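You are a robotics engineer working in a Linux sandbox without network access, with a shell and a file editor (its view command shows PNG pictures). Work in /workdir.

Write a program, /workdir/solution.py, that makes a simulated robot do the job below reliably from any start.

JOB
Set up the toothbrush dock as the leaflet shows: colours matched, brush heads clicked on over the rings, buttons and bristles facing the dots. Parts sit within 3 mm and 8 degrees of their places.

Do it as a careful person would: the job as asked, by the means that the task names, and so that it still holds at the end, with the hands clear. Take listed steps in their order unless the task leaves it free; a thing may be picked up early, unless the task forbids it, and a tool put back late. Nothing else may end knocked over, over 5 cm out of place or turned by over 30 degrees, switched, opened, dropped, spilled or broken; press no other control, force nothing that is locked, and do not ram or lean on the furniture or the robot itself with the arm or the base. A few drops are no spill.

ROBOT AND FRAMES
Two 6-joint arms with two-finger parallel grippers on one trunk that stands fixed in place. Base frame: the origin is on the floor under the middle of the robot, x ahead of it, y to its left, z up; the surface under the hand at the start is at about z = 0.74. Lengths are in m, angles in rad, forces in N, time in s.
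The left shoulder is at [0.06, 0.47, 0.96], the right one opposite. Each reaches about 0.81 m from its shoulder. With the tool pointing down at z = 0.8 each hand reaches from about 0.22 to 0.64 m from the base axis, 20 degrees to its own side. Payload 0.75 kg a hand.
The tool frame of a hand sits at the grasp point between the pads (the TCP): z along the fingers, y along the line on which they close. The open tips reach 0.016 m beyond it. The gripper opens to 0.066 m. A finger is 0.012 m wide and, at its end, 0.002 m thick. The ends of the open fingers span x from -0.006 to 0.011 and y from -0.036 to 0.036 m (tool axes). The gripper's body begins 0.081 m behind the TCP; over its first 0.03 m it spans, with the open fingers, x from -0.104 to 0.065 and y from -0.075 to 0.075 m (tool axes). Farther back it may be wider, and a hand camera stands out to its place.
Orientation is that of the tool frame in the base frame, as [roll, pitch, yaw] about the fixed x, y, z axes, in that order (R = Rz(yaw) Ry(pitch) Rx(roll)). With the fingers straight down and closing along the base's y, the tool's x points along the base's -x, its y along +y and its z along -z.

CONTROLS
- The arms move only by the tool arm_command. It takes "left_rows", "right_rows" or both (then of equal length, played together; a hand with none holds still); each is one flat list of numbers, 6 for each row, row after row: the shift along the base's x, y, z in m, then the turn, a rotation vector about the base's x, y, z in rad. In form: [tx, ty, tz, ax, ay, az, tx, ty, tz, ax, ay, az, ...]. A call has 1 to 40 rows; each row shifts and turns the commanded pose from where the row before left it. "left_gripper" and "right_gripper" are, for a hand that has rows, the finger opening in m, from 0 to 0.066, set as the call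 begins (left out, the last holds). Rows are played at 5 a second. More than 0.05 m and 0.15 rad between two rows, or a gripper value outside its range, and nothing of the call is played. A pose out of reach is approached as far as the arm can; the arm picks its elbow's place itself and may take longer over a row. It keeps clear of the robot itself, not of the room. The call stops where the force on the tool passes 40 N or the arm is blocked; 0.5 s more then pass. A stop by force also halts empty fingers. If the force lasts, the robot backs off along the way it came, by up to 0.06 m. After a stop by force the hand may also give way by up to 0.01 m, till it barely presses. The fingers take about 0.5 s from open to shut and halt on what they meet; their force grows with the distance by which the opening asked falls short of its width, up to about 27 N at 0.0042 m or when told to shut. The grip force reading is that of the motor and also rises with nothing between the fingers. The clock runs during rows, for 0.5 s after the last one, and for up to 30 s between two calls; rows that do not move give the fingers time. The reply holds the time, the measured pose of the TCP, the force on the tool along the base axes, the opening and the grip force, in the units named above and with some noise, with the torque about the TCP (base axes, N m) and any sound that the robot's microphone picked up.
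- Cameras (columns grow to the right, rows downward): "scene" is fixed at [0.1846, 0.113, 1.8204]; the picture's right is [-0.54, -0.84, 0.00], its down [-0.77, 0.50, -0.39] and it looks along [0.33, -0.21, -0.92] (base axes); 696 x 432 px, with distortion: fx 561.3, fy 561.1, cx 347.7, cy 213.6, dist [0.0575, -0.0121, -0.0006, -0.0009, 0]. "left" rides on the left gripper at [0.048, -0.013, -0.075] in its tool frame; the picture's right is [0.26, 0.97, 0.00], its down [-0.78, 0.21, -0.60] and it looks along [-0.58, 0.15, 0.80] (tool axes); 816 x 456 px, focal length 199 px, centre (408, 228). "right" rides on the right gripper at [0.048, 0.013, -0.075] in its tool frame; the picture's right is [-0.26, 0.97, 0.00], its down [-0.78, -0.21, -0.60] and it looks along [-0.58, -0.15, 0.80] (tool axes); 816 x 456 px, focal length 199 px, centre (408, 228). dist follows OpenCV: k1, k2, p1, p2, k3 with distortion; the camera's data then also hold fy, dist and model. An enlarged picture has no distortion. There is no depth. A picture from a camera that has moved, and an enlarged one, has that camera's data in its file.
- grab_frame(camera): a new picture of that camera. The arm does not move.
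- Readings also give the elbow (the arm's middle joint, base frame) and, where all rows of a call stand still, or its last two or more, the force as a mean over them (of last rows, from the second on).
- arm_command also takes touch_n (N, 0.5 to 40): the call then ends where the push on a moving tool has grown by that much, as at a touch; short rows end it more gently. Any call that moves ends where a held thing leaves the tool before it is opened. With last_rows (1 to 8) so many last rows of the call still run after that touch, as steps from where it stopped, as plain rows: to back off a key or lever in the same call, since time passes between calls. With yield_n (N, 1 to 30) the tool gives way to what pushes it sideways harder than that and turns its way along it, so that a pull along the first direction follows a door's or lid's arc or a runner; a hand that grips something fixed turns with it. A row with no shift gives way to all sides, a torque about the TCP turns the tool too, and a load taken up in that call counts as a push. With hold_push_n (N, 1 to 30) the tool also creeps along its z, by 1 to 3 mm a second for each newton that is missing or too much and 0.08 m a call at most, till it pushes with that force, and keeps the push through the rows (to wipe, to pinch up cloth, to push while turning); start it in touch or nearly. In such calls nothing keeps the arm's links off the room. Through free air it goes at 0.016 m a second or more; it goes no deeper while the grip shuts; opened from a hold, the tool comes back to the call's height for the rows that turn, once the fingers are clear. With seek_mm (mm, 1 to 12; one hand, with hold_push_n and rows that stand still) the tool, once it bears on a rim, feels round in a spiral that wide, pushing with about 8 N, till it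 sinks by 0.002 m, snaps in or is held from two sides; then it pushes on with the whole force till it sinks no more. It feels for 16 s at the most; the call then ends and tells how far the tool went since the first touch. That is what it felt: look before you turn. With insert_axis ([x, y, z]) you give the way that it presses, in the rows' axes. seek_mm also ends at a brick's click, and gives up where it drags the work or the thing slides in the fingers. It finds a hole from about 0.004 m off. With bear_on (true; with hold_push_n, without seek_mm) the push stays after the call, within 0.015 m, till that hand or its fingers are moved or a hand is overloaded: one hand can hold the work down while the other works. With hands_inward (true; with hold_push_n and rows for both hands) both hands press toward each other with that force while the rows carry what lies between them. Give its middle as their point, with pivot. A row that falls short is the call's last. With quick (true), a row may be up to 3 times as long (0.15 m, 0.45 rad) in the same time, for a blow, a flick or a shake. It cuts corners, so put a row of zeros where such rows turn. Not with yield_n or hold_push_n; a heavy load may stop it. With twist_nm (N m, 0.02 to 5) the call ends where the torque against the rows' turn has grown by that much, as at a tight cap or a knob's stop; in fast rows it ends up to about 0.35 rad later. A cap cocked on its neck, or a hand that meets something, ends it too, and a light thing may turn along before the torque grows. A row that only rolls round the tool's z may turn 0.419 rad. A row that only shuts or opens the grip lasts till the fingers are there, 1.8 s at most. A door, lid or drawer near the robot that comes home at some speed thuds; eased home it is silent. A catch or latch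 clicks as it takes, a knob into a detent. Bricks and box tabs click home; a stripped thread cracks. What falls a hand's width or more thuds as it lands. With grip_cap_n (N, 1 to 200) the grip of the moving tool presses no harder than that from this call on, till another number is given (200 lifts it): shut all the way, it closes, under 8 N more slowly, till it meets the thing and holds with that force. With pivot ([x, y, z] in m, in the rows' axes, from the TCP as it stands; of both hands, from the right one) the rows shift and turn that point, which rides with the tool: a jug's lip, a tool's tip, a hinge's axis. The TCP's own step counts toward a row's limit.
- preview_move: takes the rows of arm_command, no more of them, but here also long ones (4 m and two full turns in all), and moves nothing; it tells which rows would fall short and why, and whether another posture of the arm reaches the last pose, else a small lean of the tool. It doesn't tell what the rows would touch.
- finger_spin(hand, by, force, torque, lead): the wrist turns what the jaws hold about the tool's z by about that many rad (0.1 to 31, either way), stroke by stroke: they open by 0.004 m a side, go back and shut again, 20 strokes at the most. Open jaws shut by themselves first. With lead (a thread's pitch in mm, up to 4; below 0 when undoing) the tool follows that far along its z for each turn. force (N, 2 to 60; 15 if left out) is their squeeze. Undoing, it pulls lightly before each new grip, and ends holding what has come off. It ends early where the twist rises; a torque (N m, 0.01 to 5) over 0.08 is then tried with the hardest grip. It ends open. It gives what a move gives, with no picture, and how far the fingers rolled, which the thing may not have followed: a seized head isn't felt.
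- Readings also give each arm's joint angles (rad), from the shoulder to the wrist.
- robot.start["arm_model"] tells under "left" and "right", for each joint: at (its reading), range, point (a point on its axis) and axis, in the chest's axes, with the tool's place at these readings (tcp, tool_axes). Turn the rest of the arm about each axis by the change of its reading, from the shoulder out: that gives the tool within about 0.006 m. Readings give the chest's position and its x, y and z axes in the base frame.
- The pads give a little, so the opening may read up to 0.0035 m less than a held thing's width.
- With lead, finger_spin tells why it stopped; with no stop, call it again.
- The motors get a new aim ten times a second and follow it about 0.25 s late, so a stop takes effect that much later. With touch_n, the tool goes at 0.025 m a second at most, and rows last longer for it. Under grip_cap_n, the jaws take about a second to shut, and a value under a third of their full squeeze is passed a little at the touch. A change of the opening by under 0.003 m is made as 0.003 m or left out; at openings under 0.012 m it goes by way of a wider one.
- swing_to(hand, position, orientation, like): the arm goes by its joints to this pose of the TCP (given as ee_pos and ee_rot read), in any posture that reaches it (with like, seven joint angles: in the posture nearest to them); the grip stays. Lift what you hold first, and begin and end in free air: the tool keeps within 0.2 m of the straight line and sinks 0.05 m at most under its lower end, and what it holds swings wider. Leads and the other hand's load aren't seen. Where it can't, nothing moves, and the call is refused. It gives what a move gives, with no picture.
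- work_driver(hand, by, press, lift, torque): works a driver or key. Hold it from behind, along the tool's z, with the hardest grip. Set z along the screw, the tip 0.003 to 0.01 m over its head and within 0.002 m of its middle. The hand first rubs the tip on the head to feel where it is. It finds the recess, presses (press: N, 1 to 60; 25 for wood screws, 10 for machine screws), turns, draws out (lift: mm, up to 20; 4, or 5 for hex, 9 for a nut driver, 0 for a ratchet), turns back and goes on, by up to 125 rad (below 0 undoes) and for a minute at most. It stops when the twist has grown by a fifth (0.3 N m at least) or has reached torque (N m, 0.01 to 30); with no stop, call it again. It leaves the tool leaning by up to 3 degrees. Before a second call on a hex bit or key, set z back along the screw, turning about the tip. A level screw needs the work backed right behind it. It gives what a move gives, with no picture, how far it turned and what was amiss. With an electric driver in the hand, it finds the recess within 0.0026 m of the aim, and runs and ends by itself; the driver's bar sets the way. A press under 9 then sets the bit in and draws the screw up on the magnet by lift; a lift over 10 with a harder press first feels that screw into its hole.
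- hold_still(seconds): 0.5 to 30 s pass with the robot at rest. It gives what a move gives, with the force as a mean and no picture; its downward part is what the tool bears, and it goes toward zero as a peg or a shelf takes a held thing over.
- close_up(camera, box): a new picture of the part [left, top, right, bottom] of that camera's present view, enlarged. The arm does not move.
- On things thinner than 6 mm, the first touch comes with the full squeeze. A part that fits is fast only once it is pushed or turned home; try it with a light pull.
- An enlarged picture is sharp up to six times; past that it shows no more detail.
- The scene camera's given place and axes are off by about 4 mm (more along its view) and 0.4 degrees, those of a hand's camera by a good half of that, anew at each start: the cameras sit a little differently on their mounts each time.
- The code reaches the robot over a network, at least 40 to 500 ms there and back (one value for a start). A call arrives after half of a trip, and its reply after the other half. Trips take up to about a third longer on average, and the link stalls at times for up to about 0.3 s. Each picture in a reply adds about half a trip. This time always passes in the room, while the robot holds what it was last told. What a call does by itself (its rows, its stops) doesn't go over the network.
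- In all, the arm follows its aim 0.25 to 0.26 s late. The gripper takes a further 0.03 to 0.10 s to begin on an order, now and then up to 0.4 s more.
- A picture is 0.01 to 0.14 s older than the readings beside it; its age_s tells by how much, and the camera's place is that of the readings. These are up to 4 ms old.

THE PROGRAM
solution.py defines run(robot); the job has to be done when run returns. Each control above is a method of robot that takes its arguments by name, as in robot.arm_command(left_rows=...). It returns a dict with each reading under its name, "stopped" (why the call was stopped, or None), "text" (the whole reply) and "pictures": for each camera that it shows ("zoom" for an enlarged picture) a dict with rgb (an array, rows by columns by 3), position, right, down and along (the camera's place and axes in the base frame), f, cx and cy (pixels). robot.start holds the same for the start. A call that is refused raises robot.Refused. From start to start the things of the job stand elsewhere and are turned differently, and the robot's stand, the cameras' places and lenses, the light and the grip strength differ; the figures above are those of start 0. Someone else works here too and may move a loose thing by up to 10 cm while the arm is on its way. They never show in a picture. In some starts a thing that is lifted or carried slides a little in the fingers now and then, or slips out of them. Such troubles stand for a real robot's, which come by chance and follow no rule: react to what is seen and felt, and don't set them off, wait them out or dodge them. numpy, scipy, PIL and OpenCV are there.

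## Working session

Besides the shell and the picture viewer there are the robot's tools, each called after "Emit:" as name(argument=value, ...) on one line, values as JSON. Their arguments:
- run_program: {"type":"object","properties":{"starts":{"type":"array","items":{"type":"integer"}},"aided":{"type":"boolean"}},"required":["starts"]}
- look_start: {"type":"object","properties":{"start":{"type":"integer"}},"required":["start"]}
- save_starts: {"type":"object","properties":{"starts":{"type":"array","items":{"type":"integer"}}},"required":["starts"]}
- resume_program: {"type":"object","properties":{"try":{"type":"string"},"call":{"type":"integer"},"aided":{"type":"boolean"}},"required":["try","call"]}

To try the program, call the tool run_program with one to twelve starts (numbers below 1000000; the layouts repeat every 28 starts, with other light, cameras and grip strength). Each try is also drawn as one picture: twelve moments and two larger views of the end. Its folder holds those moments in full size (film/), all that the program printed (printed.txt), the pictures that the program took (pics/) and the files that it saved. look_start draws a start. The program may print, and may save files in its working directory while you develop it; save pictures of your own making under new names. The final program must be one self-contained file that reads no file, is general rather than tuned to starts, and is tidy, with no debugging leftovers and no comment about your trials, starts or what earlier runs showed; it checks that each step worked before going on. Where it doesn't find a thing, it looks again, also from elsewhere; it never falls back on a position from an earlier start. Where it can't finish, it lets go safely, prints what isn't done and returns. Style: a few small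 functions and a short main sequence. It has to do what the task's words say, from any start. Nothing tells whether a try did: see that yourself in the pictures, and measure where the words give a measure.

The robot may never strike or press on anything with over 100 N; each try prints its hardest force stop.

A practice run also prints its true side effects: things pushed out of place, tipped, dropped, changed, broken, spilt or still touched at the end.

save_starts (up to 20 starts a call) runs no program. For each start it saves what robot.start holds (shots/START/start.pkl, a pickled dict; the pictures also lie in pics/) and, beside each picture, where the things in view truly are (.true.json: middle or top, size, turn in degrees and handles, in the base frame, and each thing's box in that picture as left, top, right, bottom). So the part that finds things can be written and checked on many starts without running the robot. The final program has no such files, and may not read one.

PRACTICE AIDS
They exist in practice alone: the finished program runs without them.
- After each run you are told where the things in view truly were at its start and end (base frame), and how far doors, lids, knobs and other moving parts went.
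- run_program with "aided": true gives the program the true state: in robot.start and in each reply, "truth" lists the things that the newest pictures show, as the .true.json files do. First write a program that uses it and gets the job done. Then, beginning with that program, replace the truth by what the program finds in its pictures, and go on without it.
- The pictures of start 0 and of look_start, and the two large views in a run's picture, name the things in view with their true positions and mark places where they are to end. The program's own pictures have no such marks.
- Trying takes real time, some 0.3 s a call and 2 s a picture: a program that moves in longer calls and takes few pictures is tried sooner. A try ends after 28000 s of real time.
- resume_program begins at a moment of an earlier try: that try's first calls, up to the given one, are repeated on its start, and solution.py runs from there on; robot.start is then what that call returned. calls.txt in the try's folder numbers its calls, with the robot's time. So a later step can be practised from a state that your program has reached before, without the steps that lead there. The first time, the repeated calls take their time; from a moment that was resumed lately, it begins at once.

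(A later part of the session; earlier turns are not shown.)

```bash
cd /workdir && wc -l src/*.py && cat src/e_arm.py src/f_world.py
```

```text
   73 src/a_geom.py
  138 src/b_shape.py
  232 src/c_parts.py
  195 src/d_view.py
  179 src/e_arm.py
   84 src/f_world.py
  189 src/g_plan.py
   94 src/h_move.py
  262 src/i_find.py
  358 src/j_work.py
   77 src/k_dock.py
   47 src/z_main.py
 1928 total


# ---------------------------------------------------------------- arms

UPPER_ARM, FOREARM, HAND = np.array([0.06, 0.0, 0.3]), 0.3, 0.1998
TOOL_AXES = np.array([[0, 0, 1], [0, 1, 0], [-1, 0, 0]], float)
JOINT_LOW = np.array([-3.05, -1.81, 0.04, -3.05, 0.0, -3.05])
JOINT_HIGH = np.array([3.05, 1.22, 3.1, 3.05, 2.19, 3.05])
STIFFNESS = np.array([200, 290, 350, 70, 200, 70])
JOINT_STEP = np.array([0.06, 0.06, 0.07, 0.11, 0.11, 0.13])
OPEN = 0.066


def about(axis, angle):
    """Rotation matrices about the x, y or z axis (0, 1, 2)."""
    R = np.zeros(np.shape(angle) + (3, 3))
    i, j = (axis + 1) % 3, (axis + 2) % 3
    R[..., axis, axis] = 1
    R[..., i, i] = R[..., j, j] = np.cos(angle)
    R[..., j, i], R[..., i, j] = np.sin(angle), -np.sin(angle)
    return R


def forward(shoulder, q):
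    """Tool poses for joint angles (... x 6)."""
    q = np.moveaxis(np.asarray(q, float), -1, 0)
    upper = about(2, q[0]) @ about(1, q[1])
    fore = upper @ about(1, q[2] - np.pi / 2)
    T = np.zeros(q.shape[1:] + (4, 4))
    T[..., :3, :3] = fore @ about(0, q[3]) @ about(1, q[4]) @ about(0, q[5]) @ TOOL_AXES
    T[..., :3, 3] = shoulder + upper @ UPPER_ARM + FOREARM * fore[..., 0] + HAND * T[..., :3, 2]
    T[..., 3, 3] = 1
    return T


def backward(shoulder, T):
    """Joint angles for tool poses; out of reach the elbow comes out straight."""
    w = T[..., :3, 3] - HAND * T[..., :3, 2] - shoulder
    a, d, crook = norm(UPPER_ARM), norm(w), np.arctan2(UPPER_ARM[0], UPPER_ARM[2])
    elbow = np.arccos(np.clip((d ** 2 - a ** 2 - FOREARM ** 2) / (2 * a * FOREARM), -1, 1))
    lean = np.arccos(w[..., 2] / d) - np.arctan2(FOREARM * np.sin(elbow), a + FOREARM * np.cos(elbow))
    q = [np.arctan2(w[..., 1], w[..., 0]), lean - crook, elbow + crook]
    M = np.swapaxes(about(2, q[0]) @ about(1, q[1] + q[2] - np.pi / 2), -1, -2) @ T[..., :3, :3] @ TOOL_AXES.T
    return np.stack(q + [np.arctan2(M[..., 1, 0], -M[..., 2, 0]), np.arccos(np.clip(M[..., 0, 0], -1, 1)),
                         np.arctan2(M[..., 0, 1], M[..., 0, 2])], -1)


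def jacobian(shoulder, q, point=(0, 0, 0)):
    """How a point of the tool shifts, and the tool turns, with each joint."""
    T = forward(shoulder, q + np.r_[np.zeros((1, 6)), np.eye(6) * 1e-5]) @ pose(point)
    return np.array([gap(T[0], B) for B in T[1:]]).T / 1e-5


def friction(q):
    """For each joint: how far its aim must be set off against gravity, and its dead band to either side."""
    elbow = UPPER_ARM[0] * np.cos(q[1]) + UPPER_ARM[2] * np.sin(q[1])
    fore = FOREARM * np.sin(q[1] + q[2])
    hand = 0.09 * (np.sin(q[1] + q[2]) * np.cos(q[4]) + np.cos(q[1] + q[2]) * np.sin(q[4]) * np.cos(q[3]))
    on_elbow = 9.8 * fore + 6.4 * hand
    on_shoulder = 17.2 * elbow + on_elbow
    sag = np.array([0, -3.7 * on_shoulder, -3.0 * on_elbow, 0, 0, 0])
    return sag * 1e-3, np.array([2.0, 7 + 2.1 * on_shoulder, 2.3 * on_elbow, 1.5, 1.5, 1.5]) * 1e-3


def camera_pose(picture):
    axes = np.array([picture["right"], picture["down"], picture["along"]], float).T
    return pose(picture["position"], Rotation.from_matrix(axes).as_matrix())


class Retry(Exception):
    """A step did not work out; look again and plan anew."""


class Bump(Retry):
    """The hand has met something, which may have been pushed away."""


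class Lost(Retry):
    """A thing is not where it was."""

    def __init__(self, thing):
        super().__init__("the " + thing.name + " is not where it was")
        self.thing = thing


class Failure(Exception):
    """The job cannot be carried on."""


class Arm:
    """One arm, driven by its joints' true angles: the readings plus the offsets that the camera has shown."""

    def __init__(self, robot, side):
        self.robot, self.side = robot, side
        start = robot.start
        self.shoulder = np.add(start["chest position"], np.array(start["arm_model"][side]["point"][1]) @ start["chest axes"])
        self.offset, self.slack = np.zeros(6), np.zeros(6)
        self.load = None
        self.take(start)
        self.aim = self.aim_for(self.read, self.slack)
        self.mount = self.given_mount = inv(self.T) @ camera_pose(start["pictures"][side])
        self.lens = start["pictures"][side]

    def take(self, reply):
        read = pose(reply[self.side + "_ee_pos"], Rotation.from_euler("xyz", reply[self.side + "_ee_rot"]).as_matrix())
        self.read, self.width = backward(self.shoulder, read), reply[self.side + "_grip_width"]
        self.reply = reply
        if self.load and self.load.kind == "head" and "heard: snap" in reply["text"]:
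            self.load.clicked = True

    @property
    def q(self):
        return self.read + self.offset

    @property
    def T(self):
        """The tool's pose."""
        return forward(self.shoulder, self.q)

    def joints(self, T):
        return backward(self.shoulder, T)

    def aim_for(self, read, slack):
        return forward(self.shoulder, read + friction(read)[0] + slack)

    def send(self, aims, opening=None, **options):
        """Plays the rows that lead from the present aim through these."""
        rows = []
        for aim in aims:
            step = gap(self.aim, aim)
            n = int(max(norm(step[:3]) / 0.049, norm(step[3:]) / 0.148)) + 1
            rows, self.aim = rows + [step / n] * n, aim
        if opening is not None:
            options[self.side + "_gripper"] = float(np.clip(opening, 0, OPEN))
        for i in range(0, len(rows), 40):
            self.take(self.robot.arm_command(**{self.side + "_rows": np.ravel(rows[i:i + 40]).tolist()}, **options))
            if self.reply["stopped"]:
                self.aim = forward(self.shoulder, self.read)
                raise (Bump if "force" in self.reply["stopped"] else Retry)(self.reply["stopped"])

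    def relax(self):
        """Takes back whatever push the arm is making."""
        self.slack = np.zeros(6)
        self.send([self.aim_for(self.read, 0)])

    def grip(self, opening, squeeze=200):
        self.send([self.aim], opening, grip_cap_n=squeeze)

    def follow(self, path, opening=None, extra=0, touching=False):
        """Moves through a list of joint angles, one a row, with the aims set ahead by the joints' friction.

        What is then still missing is put down to friction, unless the tool may be touching something."""
        begin, read, slack, aims = self.read, self.read, self.slack, []
        for q in path:
            step = q - self.offset - read
            slack = np.where(np.abs(step) > 4e-4, np.sign(step) * friction(read + step)[1], slack)
            if not aims and len(path) > 1 and not touching:
                aims.append(self.aim_for(read, slack))
            read = read + step
            aims.append(self.aim_for(read, slack + extra))
        self.send(aims, opening)
        band = friction(self.read)[1]
        went = (np.abs(self.read - begin) > 4e-3) & (np.abs(slack) > 0.99 * friction(read)[1]) & (slack * (self.read - begin) > 0)
        self.slack = np.where(went, np.sign(slack) * band, np.clip(slack + read - self.read, -band, band))
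        if not touching:
            self.aim = self.aim_for(self.read, self.slack)

    def line(self, start, goal, step):
        """Joint angles along a straight line of the tool."""
        way = gap(start, goal)
        n = int(max(norm(way[:3]) / step, norm(way[3:]) / (5 * step))) + 1
        return self.joints(np.array([moved(start, way * (k + 1) / n) for k in range(n)]))

    def glide(self, goal, step=0.012, **options):
        self.follow(self.line(self.T, goal, step), **options)

    def yielding(self, point, force):
        """How far the soft joints give way to a force that the tool puts on this point."""
        return jacobian(self.shoulder, self.q, apply(inv(self.T), point))[:3].T @ force / STIFFNESS


# ---------------------------------------------------------------- what stands where

FAR, HIGH = 0.67, TABLE + 0.165


def white_of(rgb):
    """The colour cast of the brightest pixels that are not clipped."""
    pixels = rgb.reshape(-1, 3).astype(float)
    pixels = pixels[pixels.max(1) < 250]
    cast = np.median(pixels[pixels.min(1) >= np.percentile(pixels.min(1), 85)], 0)
    return cast / cast.mean()


class World:
    """The arms and all that is known about the things on the table."""

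    def __init__(self, robot):
        self.robot = robot
        self.arms = [Arm(robot, side) for side in ("left", "right")]
        self.white = {arm: white_of(arm.lens["rgb"]) for arm in self.arms}
        self.dock = Thing("dock", dock_shape(), standing(120))
        self.trays = [Thing("tray", tray_shape(), standing(45, np.pi)) for _ in range(2)]
        self.steps = leaflet_steps(self.dock)
        self.seats = [seat for step in self.steps for seat in step]
        self.parts = list(dict.fromkeys(part for seat in self.seats for part in seat.parts))
        self.stands, self.lost, self.surveying, self.high, self.home = [], {}, True, HIGH, None

    @property
    def things(self):
        return [thing for thing in [self.dock] + self.trays + self.stands + self.parts if thing.T is not None]

    def other(self, arm):
        return self.arms[1 - self.arms.index(arm)]

    def obstacles(self, skip=None):
        return [(thing.shape, thing.T) for thing in self.things if thing is not skip]

    def look(self, arm, around=None):
        """A view from an arm's camera: all of it, or enlarged so that it just holds these points."""
        size, zoom = np.array(arm.lens["rgb"].shape[1::-1]), 1
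        if around is not None:
            q = apply(inv(arm.T @ arm.mount), around)
            uv = np.clip(q[:, :2] / np.maximum(q[:, 2:], 0.01) * arm.lens["f"] + size / 2, 0, size)
            zoom = min(6, (size / (np.ptp(uv, axis=0) + 16)).min())
        if zoom < 1.2:
            picture = self.robot.grab_frame(camera=arm.side)["pictures"][arm.side]
        else:
            half = size / zoom / 2
            middle = np.clip((uv.min(0) + uv.max(0)) / 2, half, size - half)
            box = [int(x) for x in (*(middle - half), *(middle + half))]
            picture = self.robot.close_up(camera=arm.side, box=box)["pictures"]["zoom"]
        arm.read = arm.joints(camera_pose(picture) @ inv(arm.given_mount))
        return View(picture, arm.T @ arm.mount, self.white[arm], self.obstacles() + [(finger_shape(arm.width), arm.T)])

    def floor(self, P):
        """The height of the table, tray or dock under these points."""
        height = np.full(np.shape(P)[:-1], TABLE)
        for thing, half, top in [(tray, (0.105, 0.13), TRAY_FLOOR) for tray in self.trays] + [(self.dock, (0.146, 0.042), DOCK_FLOOR)]:
            if thing.T is not None:
                height[(np.abs(apply(inv(thing.T), P)[..., :2]) < half).all(-1)] = TABLE + top
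        return height

    def within(self, P, distance):
        """Which points lie in front of the robot and no farther than this from a shoulder, seen from above."""
        return (P[..., 0] > 0.18) & np.any([norm((P - arm.shoulder)[..., :2]) < distance for arm in self.arms], 0)

    def unseen(self, P, radii):
        """How far spheres reach in where something may stand unseen: behind or beside the work, or low in a survey."""
        height = P[..., 2] - TABLE
        behind = P[..., 0] + radii - (FAR + 0.3 * height)
        edge = max([tray.T[1, 3] + 0.13 for tray in self.trays if tray.T is not None] + [0.36])
        beside = np.minimum(np.minimum(P[..., 1] + radii - edge, P[..., 0] + radii - 0.5), 0.15 - height + radii)
        low = (self.high - P[..., 2] + radii) * self.surveying
        return np.maximum(np.maximum(behind, beside), np.maximum(low, 0)).max(-1)

    def free_spots(self, part):
        """Places on the bare table or a tray with room around them."""
        P = np.stack(np.meshgrid(np.arange(0.34, 0.63, 0.035), np.arange(-0.35, 0.36, 0.035), TABLE), -1).reshape(-1, 3)
        P[:, 2] = self.floor(P)
        P = P[P[:, 2] < TABLE + DOCK_FLOOR / 2]
        room = clearance(P[:, None] + UP * 0.008, np.zeros(1), self.obstacles(skip=part), 0.06)
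        return [Seat("spot", None, p / MM, 4, [part]) for p in P[room >= min(part.shape.balls()[:, 3].max() + 0.022, room.max())]]
```

```bash
cd /workdir && cat src/g_plan.py src/h_move.py
```

```text
# ---------------------------------------------------------------- planning

LEANS = np.array([-20, 0, 15, 30, 40, 50, 62, 75, 90]) * DEG
TURNS = np.arange(24) * 15 * DEG
BACK_OFF, LIFT, HOVER = 0.045, 0.03, 0.008
NO_WAY, DETOUR = 1e3, 9


def downward(azimuth, lean):
    """Orientation of a tool that points down, leaning toward an azimuth, its camera on the lower side."""
    return about(2, azimuth) @ about(1, -np.asarray(lean)) @ np.diag([-1.0, 1, -1])


class Grasps:
    """The ways to hold a part: tool poses in its frame (kinds x turns about its axis), with widths and costs.

    If the part is being held, the last kind is that hold, which cannot be taken anew."""

    def __init__(self, part):
        kinds = []
        for height, width, depth, turns, cost in part.grips:
            pad = np.array([3.5, 0, 15.5 - depth]) * MM
            for lean in LEANS:
                R = downward(0, lean)
                tips = (np.array([[-1.9, 0, 15.5], [8.1, 0, 15.5]]) * MM - pad) @ R[2]
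                allowed = np.isin(np.arange(0, 360, 15), turns)
                kinds.append((pose(max(height * MM, 0.9 * MM - tips.min()) * UP - R @ pad, R), width * MM,
                              np.where(allowed, cost + 1.5 * (lean < 10 * DEG), NO_WAY)))
        if isinstance(part.carrier, Arm):
            kinds.append((inv(part.place), part.carrier.width + 1.5 * MM, np.full(len(TURNS), NO_WAY)))
        first, self.widths, self.costs = map(np.array, zip(*kinds))
        self.poses = np.array([pose(turn=UP * turn) for turn in TURNS]) @ first[:, None]
        for k in range(len(part.grips) * len(LEANS)):
            behind_pads = np.array([ball for ball in hand_balls(self.widths[k]) if ball[2] < -5 * MM])
            gaps = part.shape.distance(np.array([apply(G, behind_pads[:, :3]) for G in self.poses[k]])) - behind_pads[:, 3]
            self.costs[k] += NO_WAY * (gaps.min(1) < 0)


def wrists(tools):
    return tools[..., :3, 3] - HAND * tools[..., :3, 2]


def strain(arm, tools):
    """A cost that grows as the arm nears the end of its reach, of a joint's range, or a straight wrist."""
    q, stretch = backward(arm.shoulder, tools), norm(wrists(tools) - arm.shoulder)
    spare = np.minimum(q - JOINT_LOW, JOINT_HIGH - q)[..., [0, 1, 3, 4, 5]].min(-1)
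    cost = (np.maximum(stretch - 0.575, 0) / 0.012) ** 2 + (np.maximum(0.45 - spare, 0) / 0.25) ** 2
    return np.where((stretch > 0.598) | (spare < 0.1), NO_WAY, cost + 0.3 * q[..., 3] ** 2)


def spheres(arm, tools, balls):
    """Middles and radii of the balls that ride on these tool poses, with those of the forearm."""
    P = np.einsum("...ij,nj->...ni", tools[..., :3, :3], balls[:, :3]) + tools[..., None, :3, 3]
    q = backward(arm.shoulder, tools)
    along = (about(2, q[..., 0]) @ about(1, q[..., 1] + q[..., 2] - np.pi / 2))[..., None, :, 0]
    forearm = wrists(tools)[..., None, :] - along * np.array([0.05, 0.1, 0.16, 0.22])[:, None]
    return np.concatenate([P, forearm], -2), np.r_[balls[:, 3], [0.04] * 4]


def clearance(P, radii, obstacles, enough=0.03):
    """The least gap between spheres and (shape, pose) obstacles."""
    least = np.full(P.shape[:-1], enough)
    for shape, T in obstacles:
        B = np.array(shape.blocks)
        low, high = np.c_[B[:, :2] - B[:, 2:4], B[:, 5]].min(0), np.c_[B[:, :2] + B[:, 2:4], B[:, 6]].max(0)
        local = apply(inv(T), P)
        near = (np.abs(local - (low + high) / 2) - (high - low) / 2).max(-1) < enough + radii
        least[near] = np.minimum(least[near], shape.distance(local[near]) - np.broadcast_to(radii, near.shape)[near])
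    return least.min(-1)


def blindness(arm, tools, point, obstacles):
    """A cost for things that stand between the camera and a point."""
    eyes = (tools @ arm.mount)[..., None, :3, 3]
    sight_line = eyes + (point - eyes) * np.linspace(0.1, 0.85, 12)[:, None]
    return np.clip((6 * MM - clearance(sight_line, np.zeros(12), obstacles)) / (1.5 * MM), 0, 12)


def mistrust(tools, failed):
    """A cost for tool poses like those that have failed before."""
    alike = [(np.linalg.norm((tools - T)[..., :3, :3], axis=(-2, -1)) < 0.6) & (norm((tools - T)[..., :2, 3]) < 0.025) for T in failed]
    return 4 * sum(alike) ** 2


def rate(world, arm, part, grasps, T, lift, quick=False):
    """For each grasp of a part at pose T: the cost of taking or leaving it there, and the best opening."""
    G = grasps.poses
    tools = T @ G
    cost = np.max([strain(arm, x) for x in (tools, pose(UP * lift) @ tools, tools @ pose(-UP * BACK_OFF))], 0)
    cost += np.where(np.abs(tools[..., 2, 1]) > 0.72, NO_WAY, (tools[..., 2, 1] / 0.2) ** 2) + mistrust(tools, part.failed)
    foot = np.einsum("...ji,...j->...i", G[..., :3, :3], -G[..., :3, 3]) - arm.mount[:3, 3]
    cost += (np.maximum(np.arctan2(foot[..., 0], foot[..., 2]) / DEG - 3, 0) / 5) ** 2
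    cost += ((np.arccos(np.clip(-tools[..., 2, 2], -1, 1)) - 25 * DEG) / (30 * DEG)) ** 2
    opening = np.zeros(cost.shape)
    others = world.obstacles(skip=part)
    for width in () if quick else set(grasps.widths):
        ok = (cost < NO_WAY) & (grasps.widths == width)[:, None]
        if not ok.any():
            continue
        way_in = np.array([tools[ok] @ pose(-UP * d) for d in np.linspace(0, BACK_OFF, 5)])
        way_up = np.array([pose(UP * d) @ tools[ok] for d in np.linspace(0, lift, 3)])
        held = clearance(*spheres(arm, way_up, hand_balls(width)), others).min(0)
        openings = np.minimum(width + np.array([20, 13, 8]) * MM, OPEN)
        gaps = []
        for wide in openings:
            P, radii = spheres(arm, way_in, hand_balls(wide))
            gaps.append(np.minimum(clearance(P, radii, others + [(part.shape, T)]).min(0), held))
        room = np.max(gaps, 0)
        low = (P[0, ..., 2] - radii).min(-1) < min(apply(T, part.shape.points())[:, 2].min(), TABLE + DOCK_FLOOR) - 0.5 * MM
        cost[ok] += NO_WAY * (low | (room < -1.5 * MM)) + (np.maximum(9 * MM - room, 0) / (3.5 * MM)) ** 2
        cost[ok] += np.maximum(1.5 * MM - room, 0) / (0.05 * MM)
        cost[ok] += (world.unseen(P, radii).max(0) / 0.012) ** 2 + blindness(arm, tools[ok], T[:3, 3] + UP * max(lift - HOVER, 0.008), others)
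        opening[ok] = openings[np.argmax(gaps, 0)]
    return cost, opening


def push_cost(arm, tools):
    """Where a part is pressed on, the wrist should bear little of that and the elbow should be well bent."""
    q = backward(arm.shoulder, tools)
    forearm = (about(2, q[..., 0]) @ about(1, q[..., 1] + q[..., 2] - np.pi / 2))[..., 0]
    torque = np.cross(tools[..., :3, 2], UP)
    stretched = np.maximum(norm(wrists(tools) - arm.shoulder) - 0.55, 0)
    return ((torque * forearm).sum(-1) / 0.5) ** 2 + (norm(torque) / 0.6) ** 2 + (stretched / 0.025) ** 2


def joined(take, leave):
    """The summed costs of all grasps, for each turn that the part makes between the two (turn x kind x turn)."""
    steps = np.arange(len(TURNS))
    return take + np.moveaxis(leave[..., (steps[:, None] + steps) % len(TURNS)], -2, 0)


class Move:
    """The cheapest of some carries by one arm, to a seat or to a spot on the way."""

    def __init__(self, arm, part, seat, grasps, costs, take, leave):
        turn, kind, at = np.unravel_index(costs.argmin(), costs.shape)
        self.cost, self.arm, self.part, self.seat = costs.min(), arm, part, seat
        self.grasp, self.width, self.turn = grasps.poses[kind, at], grasps.widths[kind], pose(turn=UP * TURNS[turn])
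        self.take_opening, self.leave_opening = take[kind, at], leave[kind, (at + turn) % len(TURNS)]

    @property
    def goal(self):
        return self.seat.T @ self.turn


def carries(world, seat, part):
    """Yields the best carries straight to the seat, then a list of those to free spots from which it can be reached."""
    grasps = Grasps(part)
    takes, leaves, held = {}, {}, isinstance(part.carrier, Arm)
    for arm in world.arms:
        if held:
            cost = np.full(grasps.costs.shape, NO_WAY)
            cost[-1, 0] *= arm is not part.carrier
            takes[arm] = cost, cost
        else:
            cost, opening = rate(world, arm, part, grasps, part.T, LIFT)
            takes[arm] = cost + grasps.costs, opening
        cost, opening = rate(world, arm, part, grasps, shifted(seat.T, UP * 4 * MM), seat.depth + HOVER)
        leaves[arm] = cost + (part.kind == "head") * push_cost(arm, seat.T @ grasps.poses), opening
    yield [Move(arm, part, seat, grasps, joined(takes[arm][0], leaves[arm][0])[:1 if part.keyed else None], takes[arm][1], leaves[arm][1])
           for arm in world.arms]

    def by_way_of(spot, quick):
        rests = {arm: rate(world, arm, part, grasps, spot.T, HOVER, quick) for arm in world.arms}
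        onward = np.min([joined(leaves[arm][0] + grasps.costs, rests[arm][0]).min((1, 2)) for arm in world.arms], 0)
        onward = DETOUR * (1 + part.detours) + (onward[:, None, None] if part.keyed else onward.min())
        return min((Move(arm, part, spot, grasps, joined(takes[arm][0], rests[arm][0]) + onward, takes[arm][1], rests[arm][1])
                    for arm in world.arms), key=lambda move: move.cost)

    spots = sorted(world.free_spots(part), key=lambda spot: by_way_of(spot, True).cost)
    yield [by_way_of(spot, False) for spot in spots[:15:3]]


def on_shaft(world, part):
    """Whether this is a head that sits on a shaft, so that lifting it would take the handle along."""
    shafts = [seat.T for seat in world.seats if part.kind == "head" and part in seat.parts and seat.base.carrier]
    steps = [gap(T, part.T) for T in shafts if T is not None]
    return any(norm(step[:2]) < 6 * MM and step[2] < 13 * MM for step in steps)


def plan(world, seat, parts):
    """The best carry of one of these parts toward a seat."""
    offers = [carries(world, seat, part) for part in parts]
    moves = [move for offer in offers for move in next(offer)]
    if min(move.cost for move in moves) > DETOUR + 3 and not on_shaft(world, parts[0]):
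        moves += [move for offer in offers for move in next(offer)]
    return min(moves, key=lambda move: move.cost)


# ---------------------------------------------------------------- moving

def hand_and_load(arm, opening=0):
    balls = hand_balls(max(arm.width, opening))
    if arm.load:
        load = arm.load.shape.balls()
        balls = np.r_[balls, np.c_[apply(arm.load.place, load[:, :3]), load[:, 3]]]
    return balls


def room(world, arm, tools, balls):
    """The least gap, up to 3 cm, that the hand has at these poses."""
    P, radii = spheres(arm, tools, balls)
    above = (P[..., 2] - radii).min(-1) - TABLE
    return np.min([clearance(P, radii, world.obstacles(skip=arm.load)), above, 0.03 - world.unseen(P, radii)], 0)


def arch(q, r, lift):
    """A way between two postures, in half rows, on which the shoulder lifts the arm by up to this angle."""
    rise = np.eye(6)[1] * lift
    rows = int(((np.abs(r - q) + np.pi * rise) / JOINT_STEP).max()) + 2
    share = np.linspace(0, 1, 2 * rows + 1)[:, None]
    return q + (r - q) * share - rise * np.sin(np.pi * share)


def travel(world, arm, goal, opening=None):
    """Takes the hand and its load to a pose: up and back as far as needed, across or over, and down again."""
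    balls = hand_and_load(arm, opening or 0)

    def gaps(path):
        return room(world, arm, forward(arm.shoulder, path), balls)

    def ways_out(T):
        """Straight ways from T to places with more room, each with its cost and the room at its end."""
        home = unit((arm.shoulder - T[:3, 3]) * [1, 1, 0])
        for up in (0, 0.03, 0.06, 0.1, 0.14, 0.19):
            for back in (0 * UP, -0.05 * T[:3, 2], 0.05 * home, 0.11 * home):
                shift = UP * up + back
                if not shift.any() or strain(arm, shifted(T, shift)) < NO_WAY:
                    path = np.r_[[arm.joints(T)], arm.line(T, shifted(T, shift), 0.016)]
                    free = gaps(path)
                    yield norm(shift) + 60 * max(min(free[0], 0.012) - MM - free.min(), 0), path, free[-1]

    outs, ins = list(ways_out(arm.T)), list(ways_out(goal))
    ways = [(a[0] + b[0] + 0.4 * lift, min(a[2], b[2], 0.025), a[1], b[1], lift) for a in outs for b in ins for lift in (0, 0.15, 0.3, 0.45)]
    best, route = np.inf, None
    for cost, ends, away, into, lift in sorted(ways, key=lambda way: way[0] - 20 * way[1]):
        if cost - 20 * ends >= best:
            break
        across = arch(away[-1], into[-1], lift)
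        free = min(gaps(across).min(), ends)
        if free > min(ends - 2 * MM, 0.012) and cost - 20 * free < best:
            best, route = cost - 20 * free, np.r_[away[1:], across[2::2], into[-2::-1]]
    if route is None:
        raise Retry("the " + arm.side + " hand has no free way")
    arm.follow(route, opening)


def park(world, arm):
    """Takes a hand up and to its own side, out of the other's way."""
    goal = pose((0.32, arm.shoulder[1], 1.05), downward(0, 20 * DEG))
    if norm(gap(arm.T, goal)[:3]) > 0.05:
        travel(world, arm, goal)


def viewpoint(world, arm, point, distance, azimuth, lean):
    """The cost and tool pose of the best view of a point from about this distance and direction."""
    azimuths, leans, scales = np.meshgrid(TURNS, np.arange(-15, 61, 7.5) * DEG, (0.85, 1, 1.2, 1.45))
    tools = np.zeros(leans.shape + (4, 4))
    tools[..., :3, :3], tools[..., 3, 3] = downward(azimuths, leans), 1
    sight = arm.mount[:3, 3] + distance * scales[..., None] * unit(np.array([-0.12, 0, 1]))
    tools[..., :3, 3] = point - np.einsum("...ij,...j->...i", tools[..., :3, :3], sight)
    cost = strain(arm, tools) + (wrap(azimuths - azimuth) / 0.4) ** 2 + ((leans - lean) / 0.2) ** 2 + (np.log(scales) / 0.25) ** 2
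    best = np.argsort(cost, axis=None)[:200]
    tools, cost = tools.reshape(-1, 4, 4)[best], cost.ravel()[best]
    cost += ((0.03 - room(world, arm, tools, hand_and_load(arm))) / 0.004) ** 2
    return cost.min(), tools[cost.argmin()]


def bearing(arm, point):
    return np.arctan2(*(point - arm.shoulder)[1::-1])


def peer(world, arms, point, distance, turn=0.0, lean=0.0, azimuth=None):
    """Aims the camera of the best placed of some arms at a point. turn counts from the arm's own direction."""
    views = {arm: viewpoint(world, arm, point, distance, bearing(arm, point) + turn if azimuth is None else azimuth, lean)
             for arm in arms}
    arm = min(views, key=lambda arm: views[arm][0])
    park(world, world.other(arm))
    if views[arm][0] < NO_WAY:
        travel(world, arm, views[arm][1])
    return arm
```

```bash
cd /workdir && cat src/j_work.py
```

```text
# ---------------------------------------------------------------- picking

def refind(world, arm, part, reach):
    """Measures a part again in a close-up before the fingers close on it."""
    view, before = world.look(arm, apply(part.T, part.shape.points(reach * MM / 2))), part.T
    T, found = track(view, part, reach, spread_of(4, 3, 0.02, 0.03) if tilt_of(part.T) < 0.2 else spread_of(4, 3, 0.05, 0.05))
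    if found < 0.4:
        raise Lost(part)
    if part.keyed and found < 0.7:
        turned, lead = best_of(view, part.shape, rolls(T), spread_of(4, 3, 0.02, 0.3))
        if lead > 25 and norm(gap(T, turned)[3:]) > 30 * DEG and share(view, part.shape, turned) > found + 0.1:
            T = turned
    part.put(faced(view, part, T, before)[0] if part.kind == "handle" else T)
    if part.keyed and norm(gap(before, part.T)[3:]) > 20 * DEG:
        raise Retry("the " + part.name + " faces another way")


def check_rims(world, move):
    """Measures again a tray whose rim is close to the fingers' way, and gives up the grasp if it has become too tight."""
    def free(tray):
        return clearance(*spheres(move.arm, move.part.T @ move.grasp, hand_balls(move.take_opening)), [(tray.shape, tray.T)])

    for tray in world.trays:
        if tray.T is not None and free(tray) < 0.012:
            level = apply(move.part.T, move.part.shape.points())[:, 2].min() - world.floor(move.part.T[:3, 3])
            tray.put(upright((*tray.T[:2, 3], TABLE + np.clip(level, -4 * MM, 4 * MM)), yaw_of(tray.T)))
            around = [tray.T @ pose((x * MM, y * MM, 0)) for x in (-6, 6) for y in (-6, 6)]
            T, found = track(world.look(move.arm), tray, 9, spread_of(5, 0.5, 0.003, 0.01), around)
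            print("rim %.1f" % (free(tray) * 1e3))
            tray.put(T if found > 0.45 else tray.T)
            print("rim now %.1f" % (free(tray) * 1e3))
            if free(tray) < (2.5 - len(move.part.failed)) * MM:
                raise Retry("the tray's rim is in the way")


def reach_for(world, move):
    """Brings the open fingers round a part, looking again and again on the way."""
    arm, part = move.arm, move.part
    for back in (0.11, BACK_OFF):
        stop = part.T @ move.grasp @ pose(-UP * back)
        if back == BACK_OFF or (strain(arm, stop) < 3 and room(world, arm, stop, hand_balls(OPEN)) > 0.015):
            travel(world, arm, stop, move.take_opening)
            refind(world, arm, part, 12)
    check_rims(world, move)
    for back in (0.02, 0):
        arm.glide(part.T @ move.grasp @ pose(-UP * back), 0.008)
        refind(world, arm, part, 5)
    for enough in (1.3, 1.3, 1.6, 2, 2.5, min(2 + len(part.failed), 6)):
        miss = gap(arm.T, part.T @ move.grasp)[:3]
        print("pick miss", miss * 1e3)
        if norm(miss) < enough * MM:
            return
        arm.glide(shifted(arm.T, 0.7 * miss), 0.005, touching=miss[2] < -3 * MM)
    raise Retry("the fingers did not get round the " + part.name)


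def pick(world, move):
    """Closes the fingers on a part and lifts it."""
    arm, part = move.arm, move.part
    part.failed.append(part.T @ move.grasp)
    part.clicked &= on_shaft(world, part)
    park(world, world.other(arm))
    reach_for(world, move)
    arm.grip(0, part.squeeze)
    print("width", arm.width * 1e3, move.width * 1e3)
    if not -4.5 * MM < arm.width - move.width < 2 * MM:
        arm.grip(move.take_opening)
        raise Retry("the fingers did not close on the " + part.name)
    part.failed.pop()
    arm.load = part
    part.put(shifted(part.T, -arm.T[:3, 1] * apply(inv(arm.T) @ part.T, UP * move.grasp[2, 3])[1]), arm)
    if not on_shaft(world, part):
        arm.glide(shifted(arm.T, UP * LIFT), 0.006)
    check_load(world, arm)


def check_load(world, arm):
    """Measures how the part now sits in the fingers, where it may have slid down or swung. Returns whether it has."""
    part, before, pads = arm.load, arm.load.T, arm.T @ pose((3.5 * MM, 0, 9 * MM))
    slides = [shifted(before, -UP * drop) for drop in np.arange(0, min(0.8 * part.shape.middle[2], 0.035), 0.008)]
    slides += [shifted(before, UP * 0.008)] * on_shaft(world, part)
    swings = [pads @ pose(turn=(0, swing * DEG, 0)) @ inv(pads) @ T for T in slides[::2] for swing in range(-100, 101, 10)]
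    for others, spread in ((slides, spread_of(3, 3, 0.04, 0.03)), (swings, spread_of(5, 5, 0.1, 0.1))):
        view = world.look(arm, np.concatenate([apply(T, part.shape.points(5 * MM)) for T in others]))
        T, found = track(view, part, 4, spread, others[1:])
        if found > 0.45 and support(view, part.shape, T)[0] > 30:
            part.put(T, arm)
            break
    step = gap(before, part.T)
    return norm(step[:3]) > 5 * MM or norm(step[3:]) > 6 * DEG


def check_turn(world, arm, head):
    """Measures in a close-up of its bristles how a head is turned about its axis. Returns by how much that is new."""
    shape, points, turns = head.shape, head.shape.points(4 * MM), np.arange(-44, 45, 2) * DEG
    view = world.look(arm, apply(head.T, points[points[:, 2] > 0.054]))
    view.blockers, reach = [], pixels(view, shape, head.T, 2.5 * MM)
    fits = [fit(view, shape, best_shift(view, shape, T, reach), spread_of(0.7, 1, 0.02, 1e-4), COARSE[1:], T)
            for T in head.T @ np.array([pose(turn=UP * turn) for turn in turns])]
    scores = gaussian_filter1d([support(view, shape, T) @ [1.5, -0.5] for T in fits], 1)
    turn = turns[np.argmax(scores - 10 * np.abs(turns))] * (scores.max() - np.median(scores) > 12)
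    head.put(head.T @ pose(turn=UP * turn), head.carrier)
    print("turn %.0f prom %.0f top %.0f" % (turn / DEG, scores.max() - np.median(scores), scores.max()))
    note(view, head, head.T, 0, 0, 0, 0, 0)
    return abs(turn)


# ---------------------------------------------------------------- placing

def offset(move):
    """Shift and turn of the carried part from its goal."""
    return gap(move.goal, move.part.T)


def check_base(world, arm, base, near):
    """Measures again a handle, or the dock near a pose, unless it is out of sight. A handle keeps the dock's turn."""
    if base is None:
        return
    close = apply(near, np.r_[np.eye(3), -np.eye(3)] * 0.055) if base is world.dock else apply(base.T, base.shape.points(5 * MM))
    for around in (close, None):
        view = world.look(arm, around)
        T, found = track(view, base, 9, spread_of(4, 4, 0.015, 0.02))
        in_sight = len(view.outline(base.shape, T)[0]) > 25
        if in_sight and found > 0.42:
            return base.put(T @ upright(0 * UP, (yaw_of(world.dock.T) - yaw_of(T)) * (base is not world.dock)), base.carrier)
    if in_sight:
        raise Lost(base)


def sight(world, move):
    """Measures the carried part and its base from one place."""
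    if check_load(world, move.arm):
        raise Retry("the " + move.part.name + " has slid in the fingers")
    check_base(world, move.arm, move.seat.base, move.goal)


def steer(move, height, aside=0, touching=False):
    """Brings the carried part to a height over its goal, and most of the way to it sideways."""
    miss = UP * height + aside - offset(move)[:3]
    move.arm.glide(shifted(move.arm.T, miss * [0.7, 0.7, 1]), 0.005, touching=touching)
    print("  h %.1f" % (height * 1e3), offset(move) * 1e3, move.arm.reply[move.arm.side + "_wrist_force"])


def lower(move, start, aside):
    """Lowers the carried part in short steps until it bears on something, lining it up just over the entry."""
    entry, stride = move.seat.entry, 3.2 * MM
    heights = entry + 1.5 * MM - stride * np.arange(-8, 12)
    for height in heights[(heights < start - MM) & (heights > (-4.5 if move.seat.base else -12) * MM)]:
        for _ in range(5 if move.seat.base and entry < height < entry + stride else 1):
            if offset(move)[2] < min(height, entry - 1.5 * MM):
                break
            steer(move, height, aside, touching=height < entry)
            if norm((offset(move)[:3] - aside)[:2]) < 0.7 * MM:
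                break
        if height < move.seat.depth and offset(move)[2] > height + 4.5 * MM:
            return


def insert(world, move):
    """Carries the part over its seat and lowers it in, feeling round where it catches on a rim."""
    arm, part, seat = move.arm, move.part, move.seat
    travel(world, arm, shifted(move.goal, UP * (seat.depth + 0.02)) @ inv(part.place))
    if part.kind == "head":
        check_load(world, arm)
        check_turn(world, arm, part)
    sight(world, move)
    height = seat.depth + 0.006
    for attempt in range(7):
        arm.glide(shifted(move.goal, UP * (height + 0.005)) @ inv(part.place), 0.006)
        aside = 0.5 * MM * (attempt // 2) * np.array([np.cos(2.4 * attempt), np.sin(2.4 * attempt), 0])
        steer(move, height, aside)
        sight(world, move)
        lower(move, height, aside)
        sight(world, move)
        print("attempt", attempt, part.name, offset(move) * 1e3)
        if offset(move)[2] < 5.3 * MM or on_shaft(world, part):
            return
        height = max(offset(move)[2], seat.entry) + 0.005
        arm.glide(shifted(arm.T, UP * (height - offset(move)[2])), 0.005)
    part.failed.append(arm.T)
    raise Retry("the " + part.name + " does not go in")


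def line_up(world, move):
    """Turns a head on its shaft until its bristles face the dot. While it is held by the neck, the fingers hide them."""
    arm, part, shaft = move.arm, move.part, move.seat.T
    for _ in range(4):
        if part.grips is not NECK_GRIPS and check_turn(world, arm, part) > 11 * DEG:
            raise Retry("the head has turned in the fingers")
        print("line up", offset(move) * 1e3)
        if abs(offset(move)[5]) < 3 * DEG:
            return
        arm.glide(shaft @ pose(turn=-UP * offset(move)[5]) @ inv(shaft) @ arm.T, 0.005, touching=True)


def press(move):
    """Pushes a head home, straight and ever harder, until it snaps or the fingers slide."""
    arm, part = move.arm, move.part
    q, bias = arm.joints(shifted(move.goal, UP * 3 * MM) @ inv(part.place)), np.zeros(6)
    with suppress(Retry):
        for force in np.arange(10, 50, 3):
            if part.clicked or offset(move)[2] < -4 * MM:
                return
            arm.send([arm.aim_for(q - arm.offset, arm.yielding(part.T[:3, 3], -UP * force) + bias)] * 2)
            print("  F", force, offset(move) * 1e3, arm.reply[arm.side + "_wrist_force"])
            miss = gap(part.T, move.goal) * [1, 1, 0, 1, 1, 1]
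            bias += 0.5 * np.linalg.solve(jacobian(arm.shoulder, arm.q, part.place[:3, 3]), miss)


def click_on(world, move):
    """Sets a head on its shaft and presses it on. It has clicked if that was heard, or if it is home after a firm second press.

    For that second press it is taken by its neck, where the fingers bear on its shoulder."""
    arm, part = move.arm, move.part
    if not on_shaft(world, part):
        insert(world, move)
    line_up(world, move)
    press(move)
    if not part.clicked and part.grips is NECK_GRIPS:
        arm.relax()
        sight(world, move)
        part.clicked |= offset(move)[2] < 1.2 * MM
    part.grips = COLLAR_GRIPS if part.clicked else NECK_GRIPS


def let_go(arm, opening):
    """Eases off, opens the fingers and backs away along them."""
    arm.relax()
    if arm.load:
        arm.load.put(arm.load.T)
        arm.load = None
    arm.grip(opening)
    arm.glide(arm.T @ pose(-UP * BACK_OFF), 0.008)


def check_seat(world, move):
    """Looks whether the part that was let go has stayed where it belongs. A head that has clicked can only be turned wrongly."""
    arm, part, seat = move.arm, move.part, move.seat
    part.put(move.goal, seat.base)
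    with suppress(Lost):
        check_base(world, arm, seat.base, move.goal)
    view = world.look(arm, apply(part.T, part.shape.points(6 * MM)))
    T, found = track(view, part, 6, spread_of(2, 3, 0.01, 0.005) if on_shaft(world, part) else spread_of(3, 3, 0.04, 0.05))
    part.put(part.T if found < 0.35 else faced(view, part, T, T)[0] if part.kind == "handle" else T)
    if found < 0.35 and not part.clicked:
        raise Lost(part)
    if part.kind == "head":
        check_turn(world, arm, part)
    miss = gap(move.goal, part.T)
    print("placed", part.name, seat.name, "%.2f" % found, miss * 1e3)
    astray = not part.clicked and (norm(miss[:3]) > 3 * MM or norm(miss[3:5]) > 7 * DEG)
    turned = part.keyed and abs(miss[5]) > (5 + len(part.failed) / 2) * DEG
    if seat.base is not None and (astray or turned):
        part.failed.append(move.goal @ move.grasp)
        raise Retry("the " + part.name + " does not sit right")


def place(world, move):
    """Seats the carried part, or stands it on a spot."""
    part, seat = move.part, move.seat
    clicks = part.kind == "head" and seat.base is not None
    (click_on if clicks else insert)(world, move)
    let_go(move.arm, move.leave_opening)
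    check_seat(world, move)
    if clicks and not part.clicked:
        raise Retry("the head did not click on")
    if seat.base is None:
        part.detours += 1
    else:
        seat.fill(part, move.goal)


def set_down(world, arm):
    """Lays or stands what a hand holds on a free spot, in whatever way it can, and lets go."""
    part, tools = arm.load, []
    if on_shaft(world, part):
        return let_go(arm, 0.028)
    for spot in world.free_spots(part):
        for R in downward(bearing(arm, spot.T[:3, 3]), LEANS):
            T = pose(turn=R) @ part.place
            foot = np.r_[apply(T, part.shape.middle)[:2], apply(T, part.shape.points())[:, 2].min() - MM]
            tools.append(pose(spot.T[:3, 3] - foot, R))
    tools = np.array(tools)
    free = np.minimum(room(world, arm, tools, hand_balls(arm.width + 0.016)) + 0.01, room(world, arm, shifted(tools, UP * 0.012), hand_and_load(arm)))
    tilt = np.arccos(np.abs((tools @ part.place)[:, 2, 2]))
    goal = tools[(strain(arm, tools) + 400 * np.maximum(0.012 - free, 0) + 5 * np.sin(2 * tilt)).argmin()]
    travel(world, arm, shifted(goal, UP * 0.03))
    arm.glide(goal, 0.005)
    world.lost[part] = part.T
    let_go(arm, arm.width + 0.016)


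def carry(world, seat):
    """Takes a part to a seat, or to a free spot on the way there. Returns whether the seat is filled."""
    if seat.part is None and not any(arm.load for arm in world.arms):
        loose = [part for part in seat.parts if part.carrier is None]
        move = plan(world, seat, [part for part in loose if on_shaft(world, part)] or loose)
        print(">>", seat.name, move.arm.side, "%.1f" % move.cost, move.seat.name, move.grasp[:3, 3] * 1e3, "lean %.0f" % (np.arccos(-move.grasp[2, 2]) / DEG))
        if move.cost >= NO_WAY:
            raise Lost(move.part)
        pick(world, move)
    for arm in world.arms:
        if arm.load:
            move = plan(world, seat, [arm.load])
            print("  >", "%.1f" % move.cost, move.seat.name)
            place(world, move) if move.cost < NO_WAY else set_down(world, arm)
    return seat.part is not None


# ---------------------------------------------------------------- troubles

def relocate(world, thing, last):
    """Finds a thing that was last seen at a pose: first in a seat close by, else anywhere."""
    for arm in world.arms:
        if arm.load and on_shaft(world, arm.load):
            set_down(world, arm)
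        park(world, arm)
    world.high = max([HIGH] + [apply(part.T, part.shape.points())[:, 2].max() + 0.015 for part in world.things
                               if thing is world.dock and not isinstance(part.carrier, Arm)])
    places = [seat.T for seat in world.seats if thing in seat.parts and seat.part is None and seat.T is not None] or [last]
    thing.put(next((T for T in places if norm((T - last)[:2, 3]) < 0.02), None))
    if thing.T is not None:
        confirm(world, thing)
    search(world, [thing], last[:3, 3])


def recover(world):
    """Finds out what the hands still hold, lifts it clear, and looks for what has moved or fallen."""
    for arm in world.arms:
        if arm.load:
            part = arm.load
            with suppress(Retry):
                arm.grip(0, part.squeeze)
            if arm.width < 4 * MM:
                part.put(part.T)
                arm.load, world.lost[part] = None, part.T
            if room(world, arm, arm.T, hand_and_load(arm)) < 0.015 and not (arm.load and on_shaft(world, part)):
                arm.glide(shifted(arm.T, UP * 0.04), 0.006)
    for thing, last in list(world.lost.items()):
        relocate(world, thing, last)
        del world.lost[thing]


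def persist(world, action, *details):
    """Repeats an action until it reports success, with a recovery before each new try."""
    for _ in range(14):
        try:
            recover(world)
            if action(world, *details):
                return
        except (Retry, world.robot.Refused) as trouble:
            print("Trying again:", trouble)
            thing = trouble.thing if isinstance(trouble, Lost) and trouble.thing.carrier is None else world.dock
            if isinstance(trouble, (Lost, Bump)) and thing.T is not None:
                world.lost[thing] = thing.T
    raise Failure("too many tries")
```

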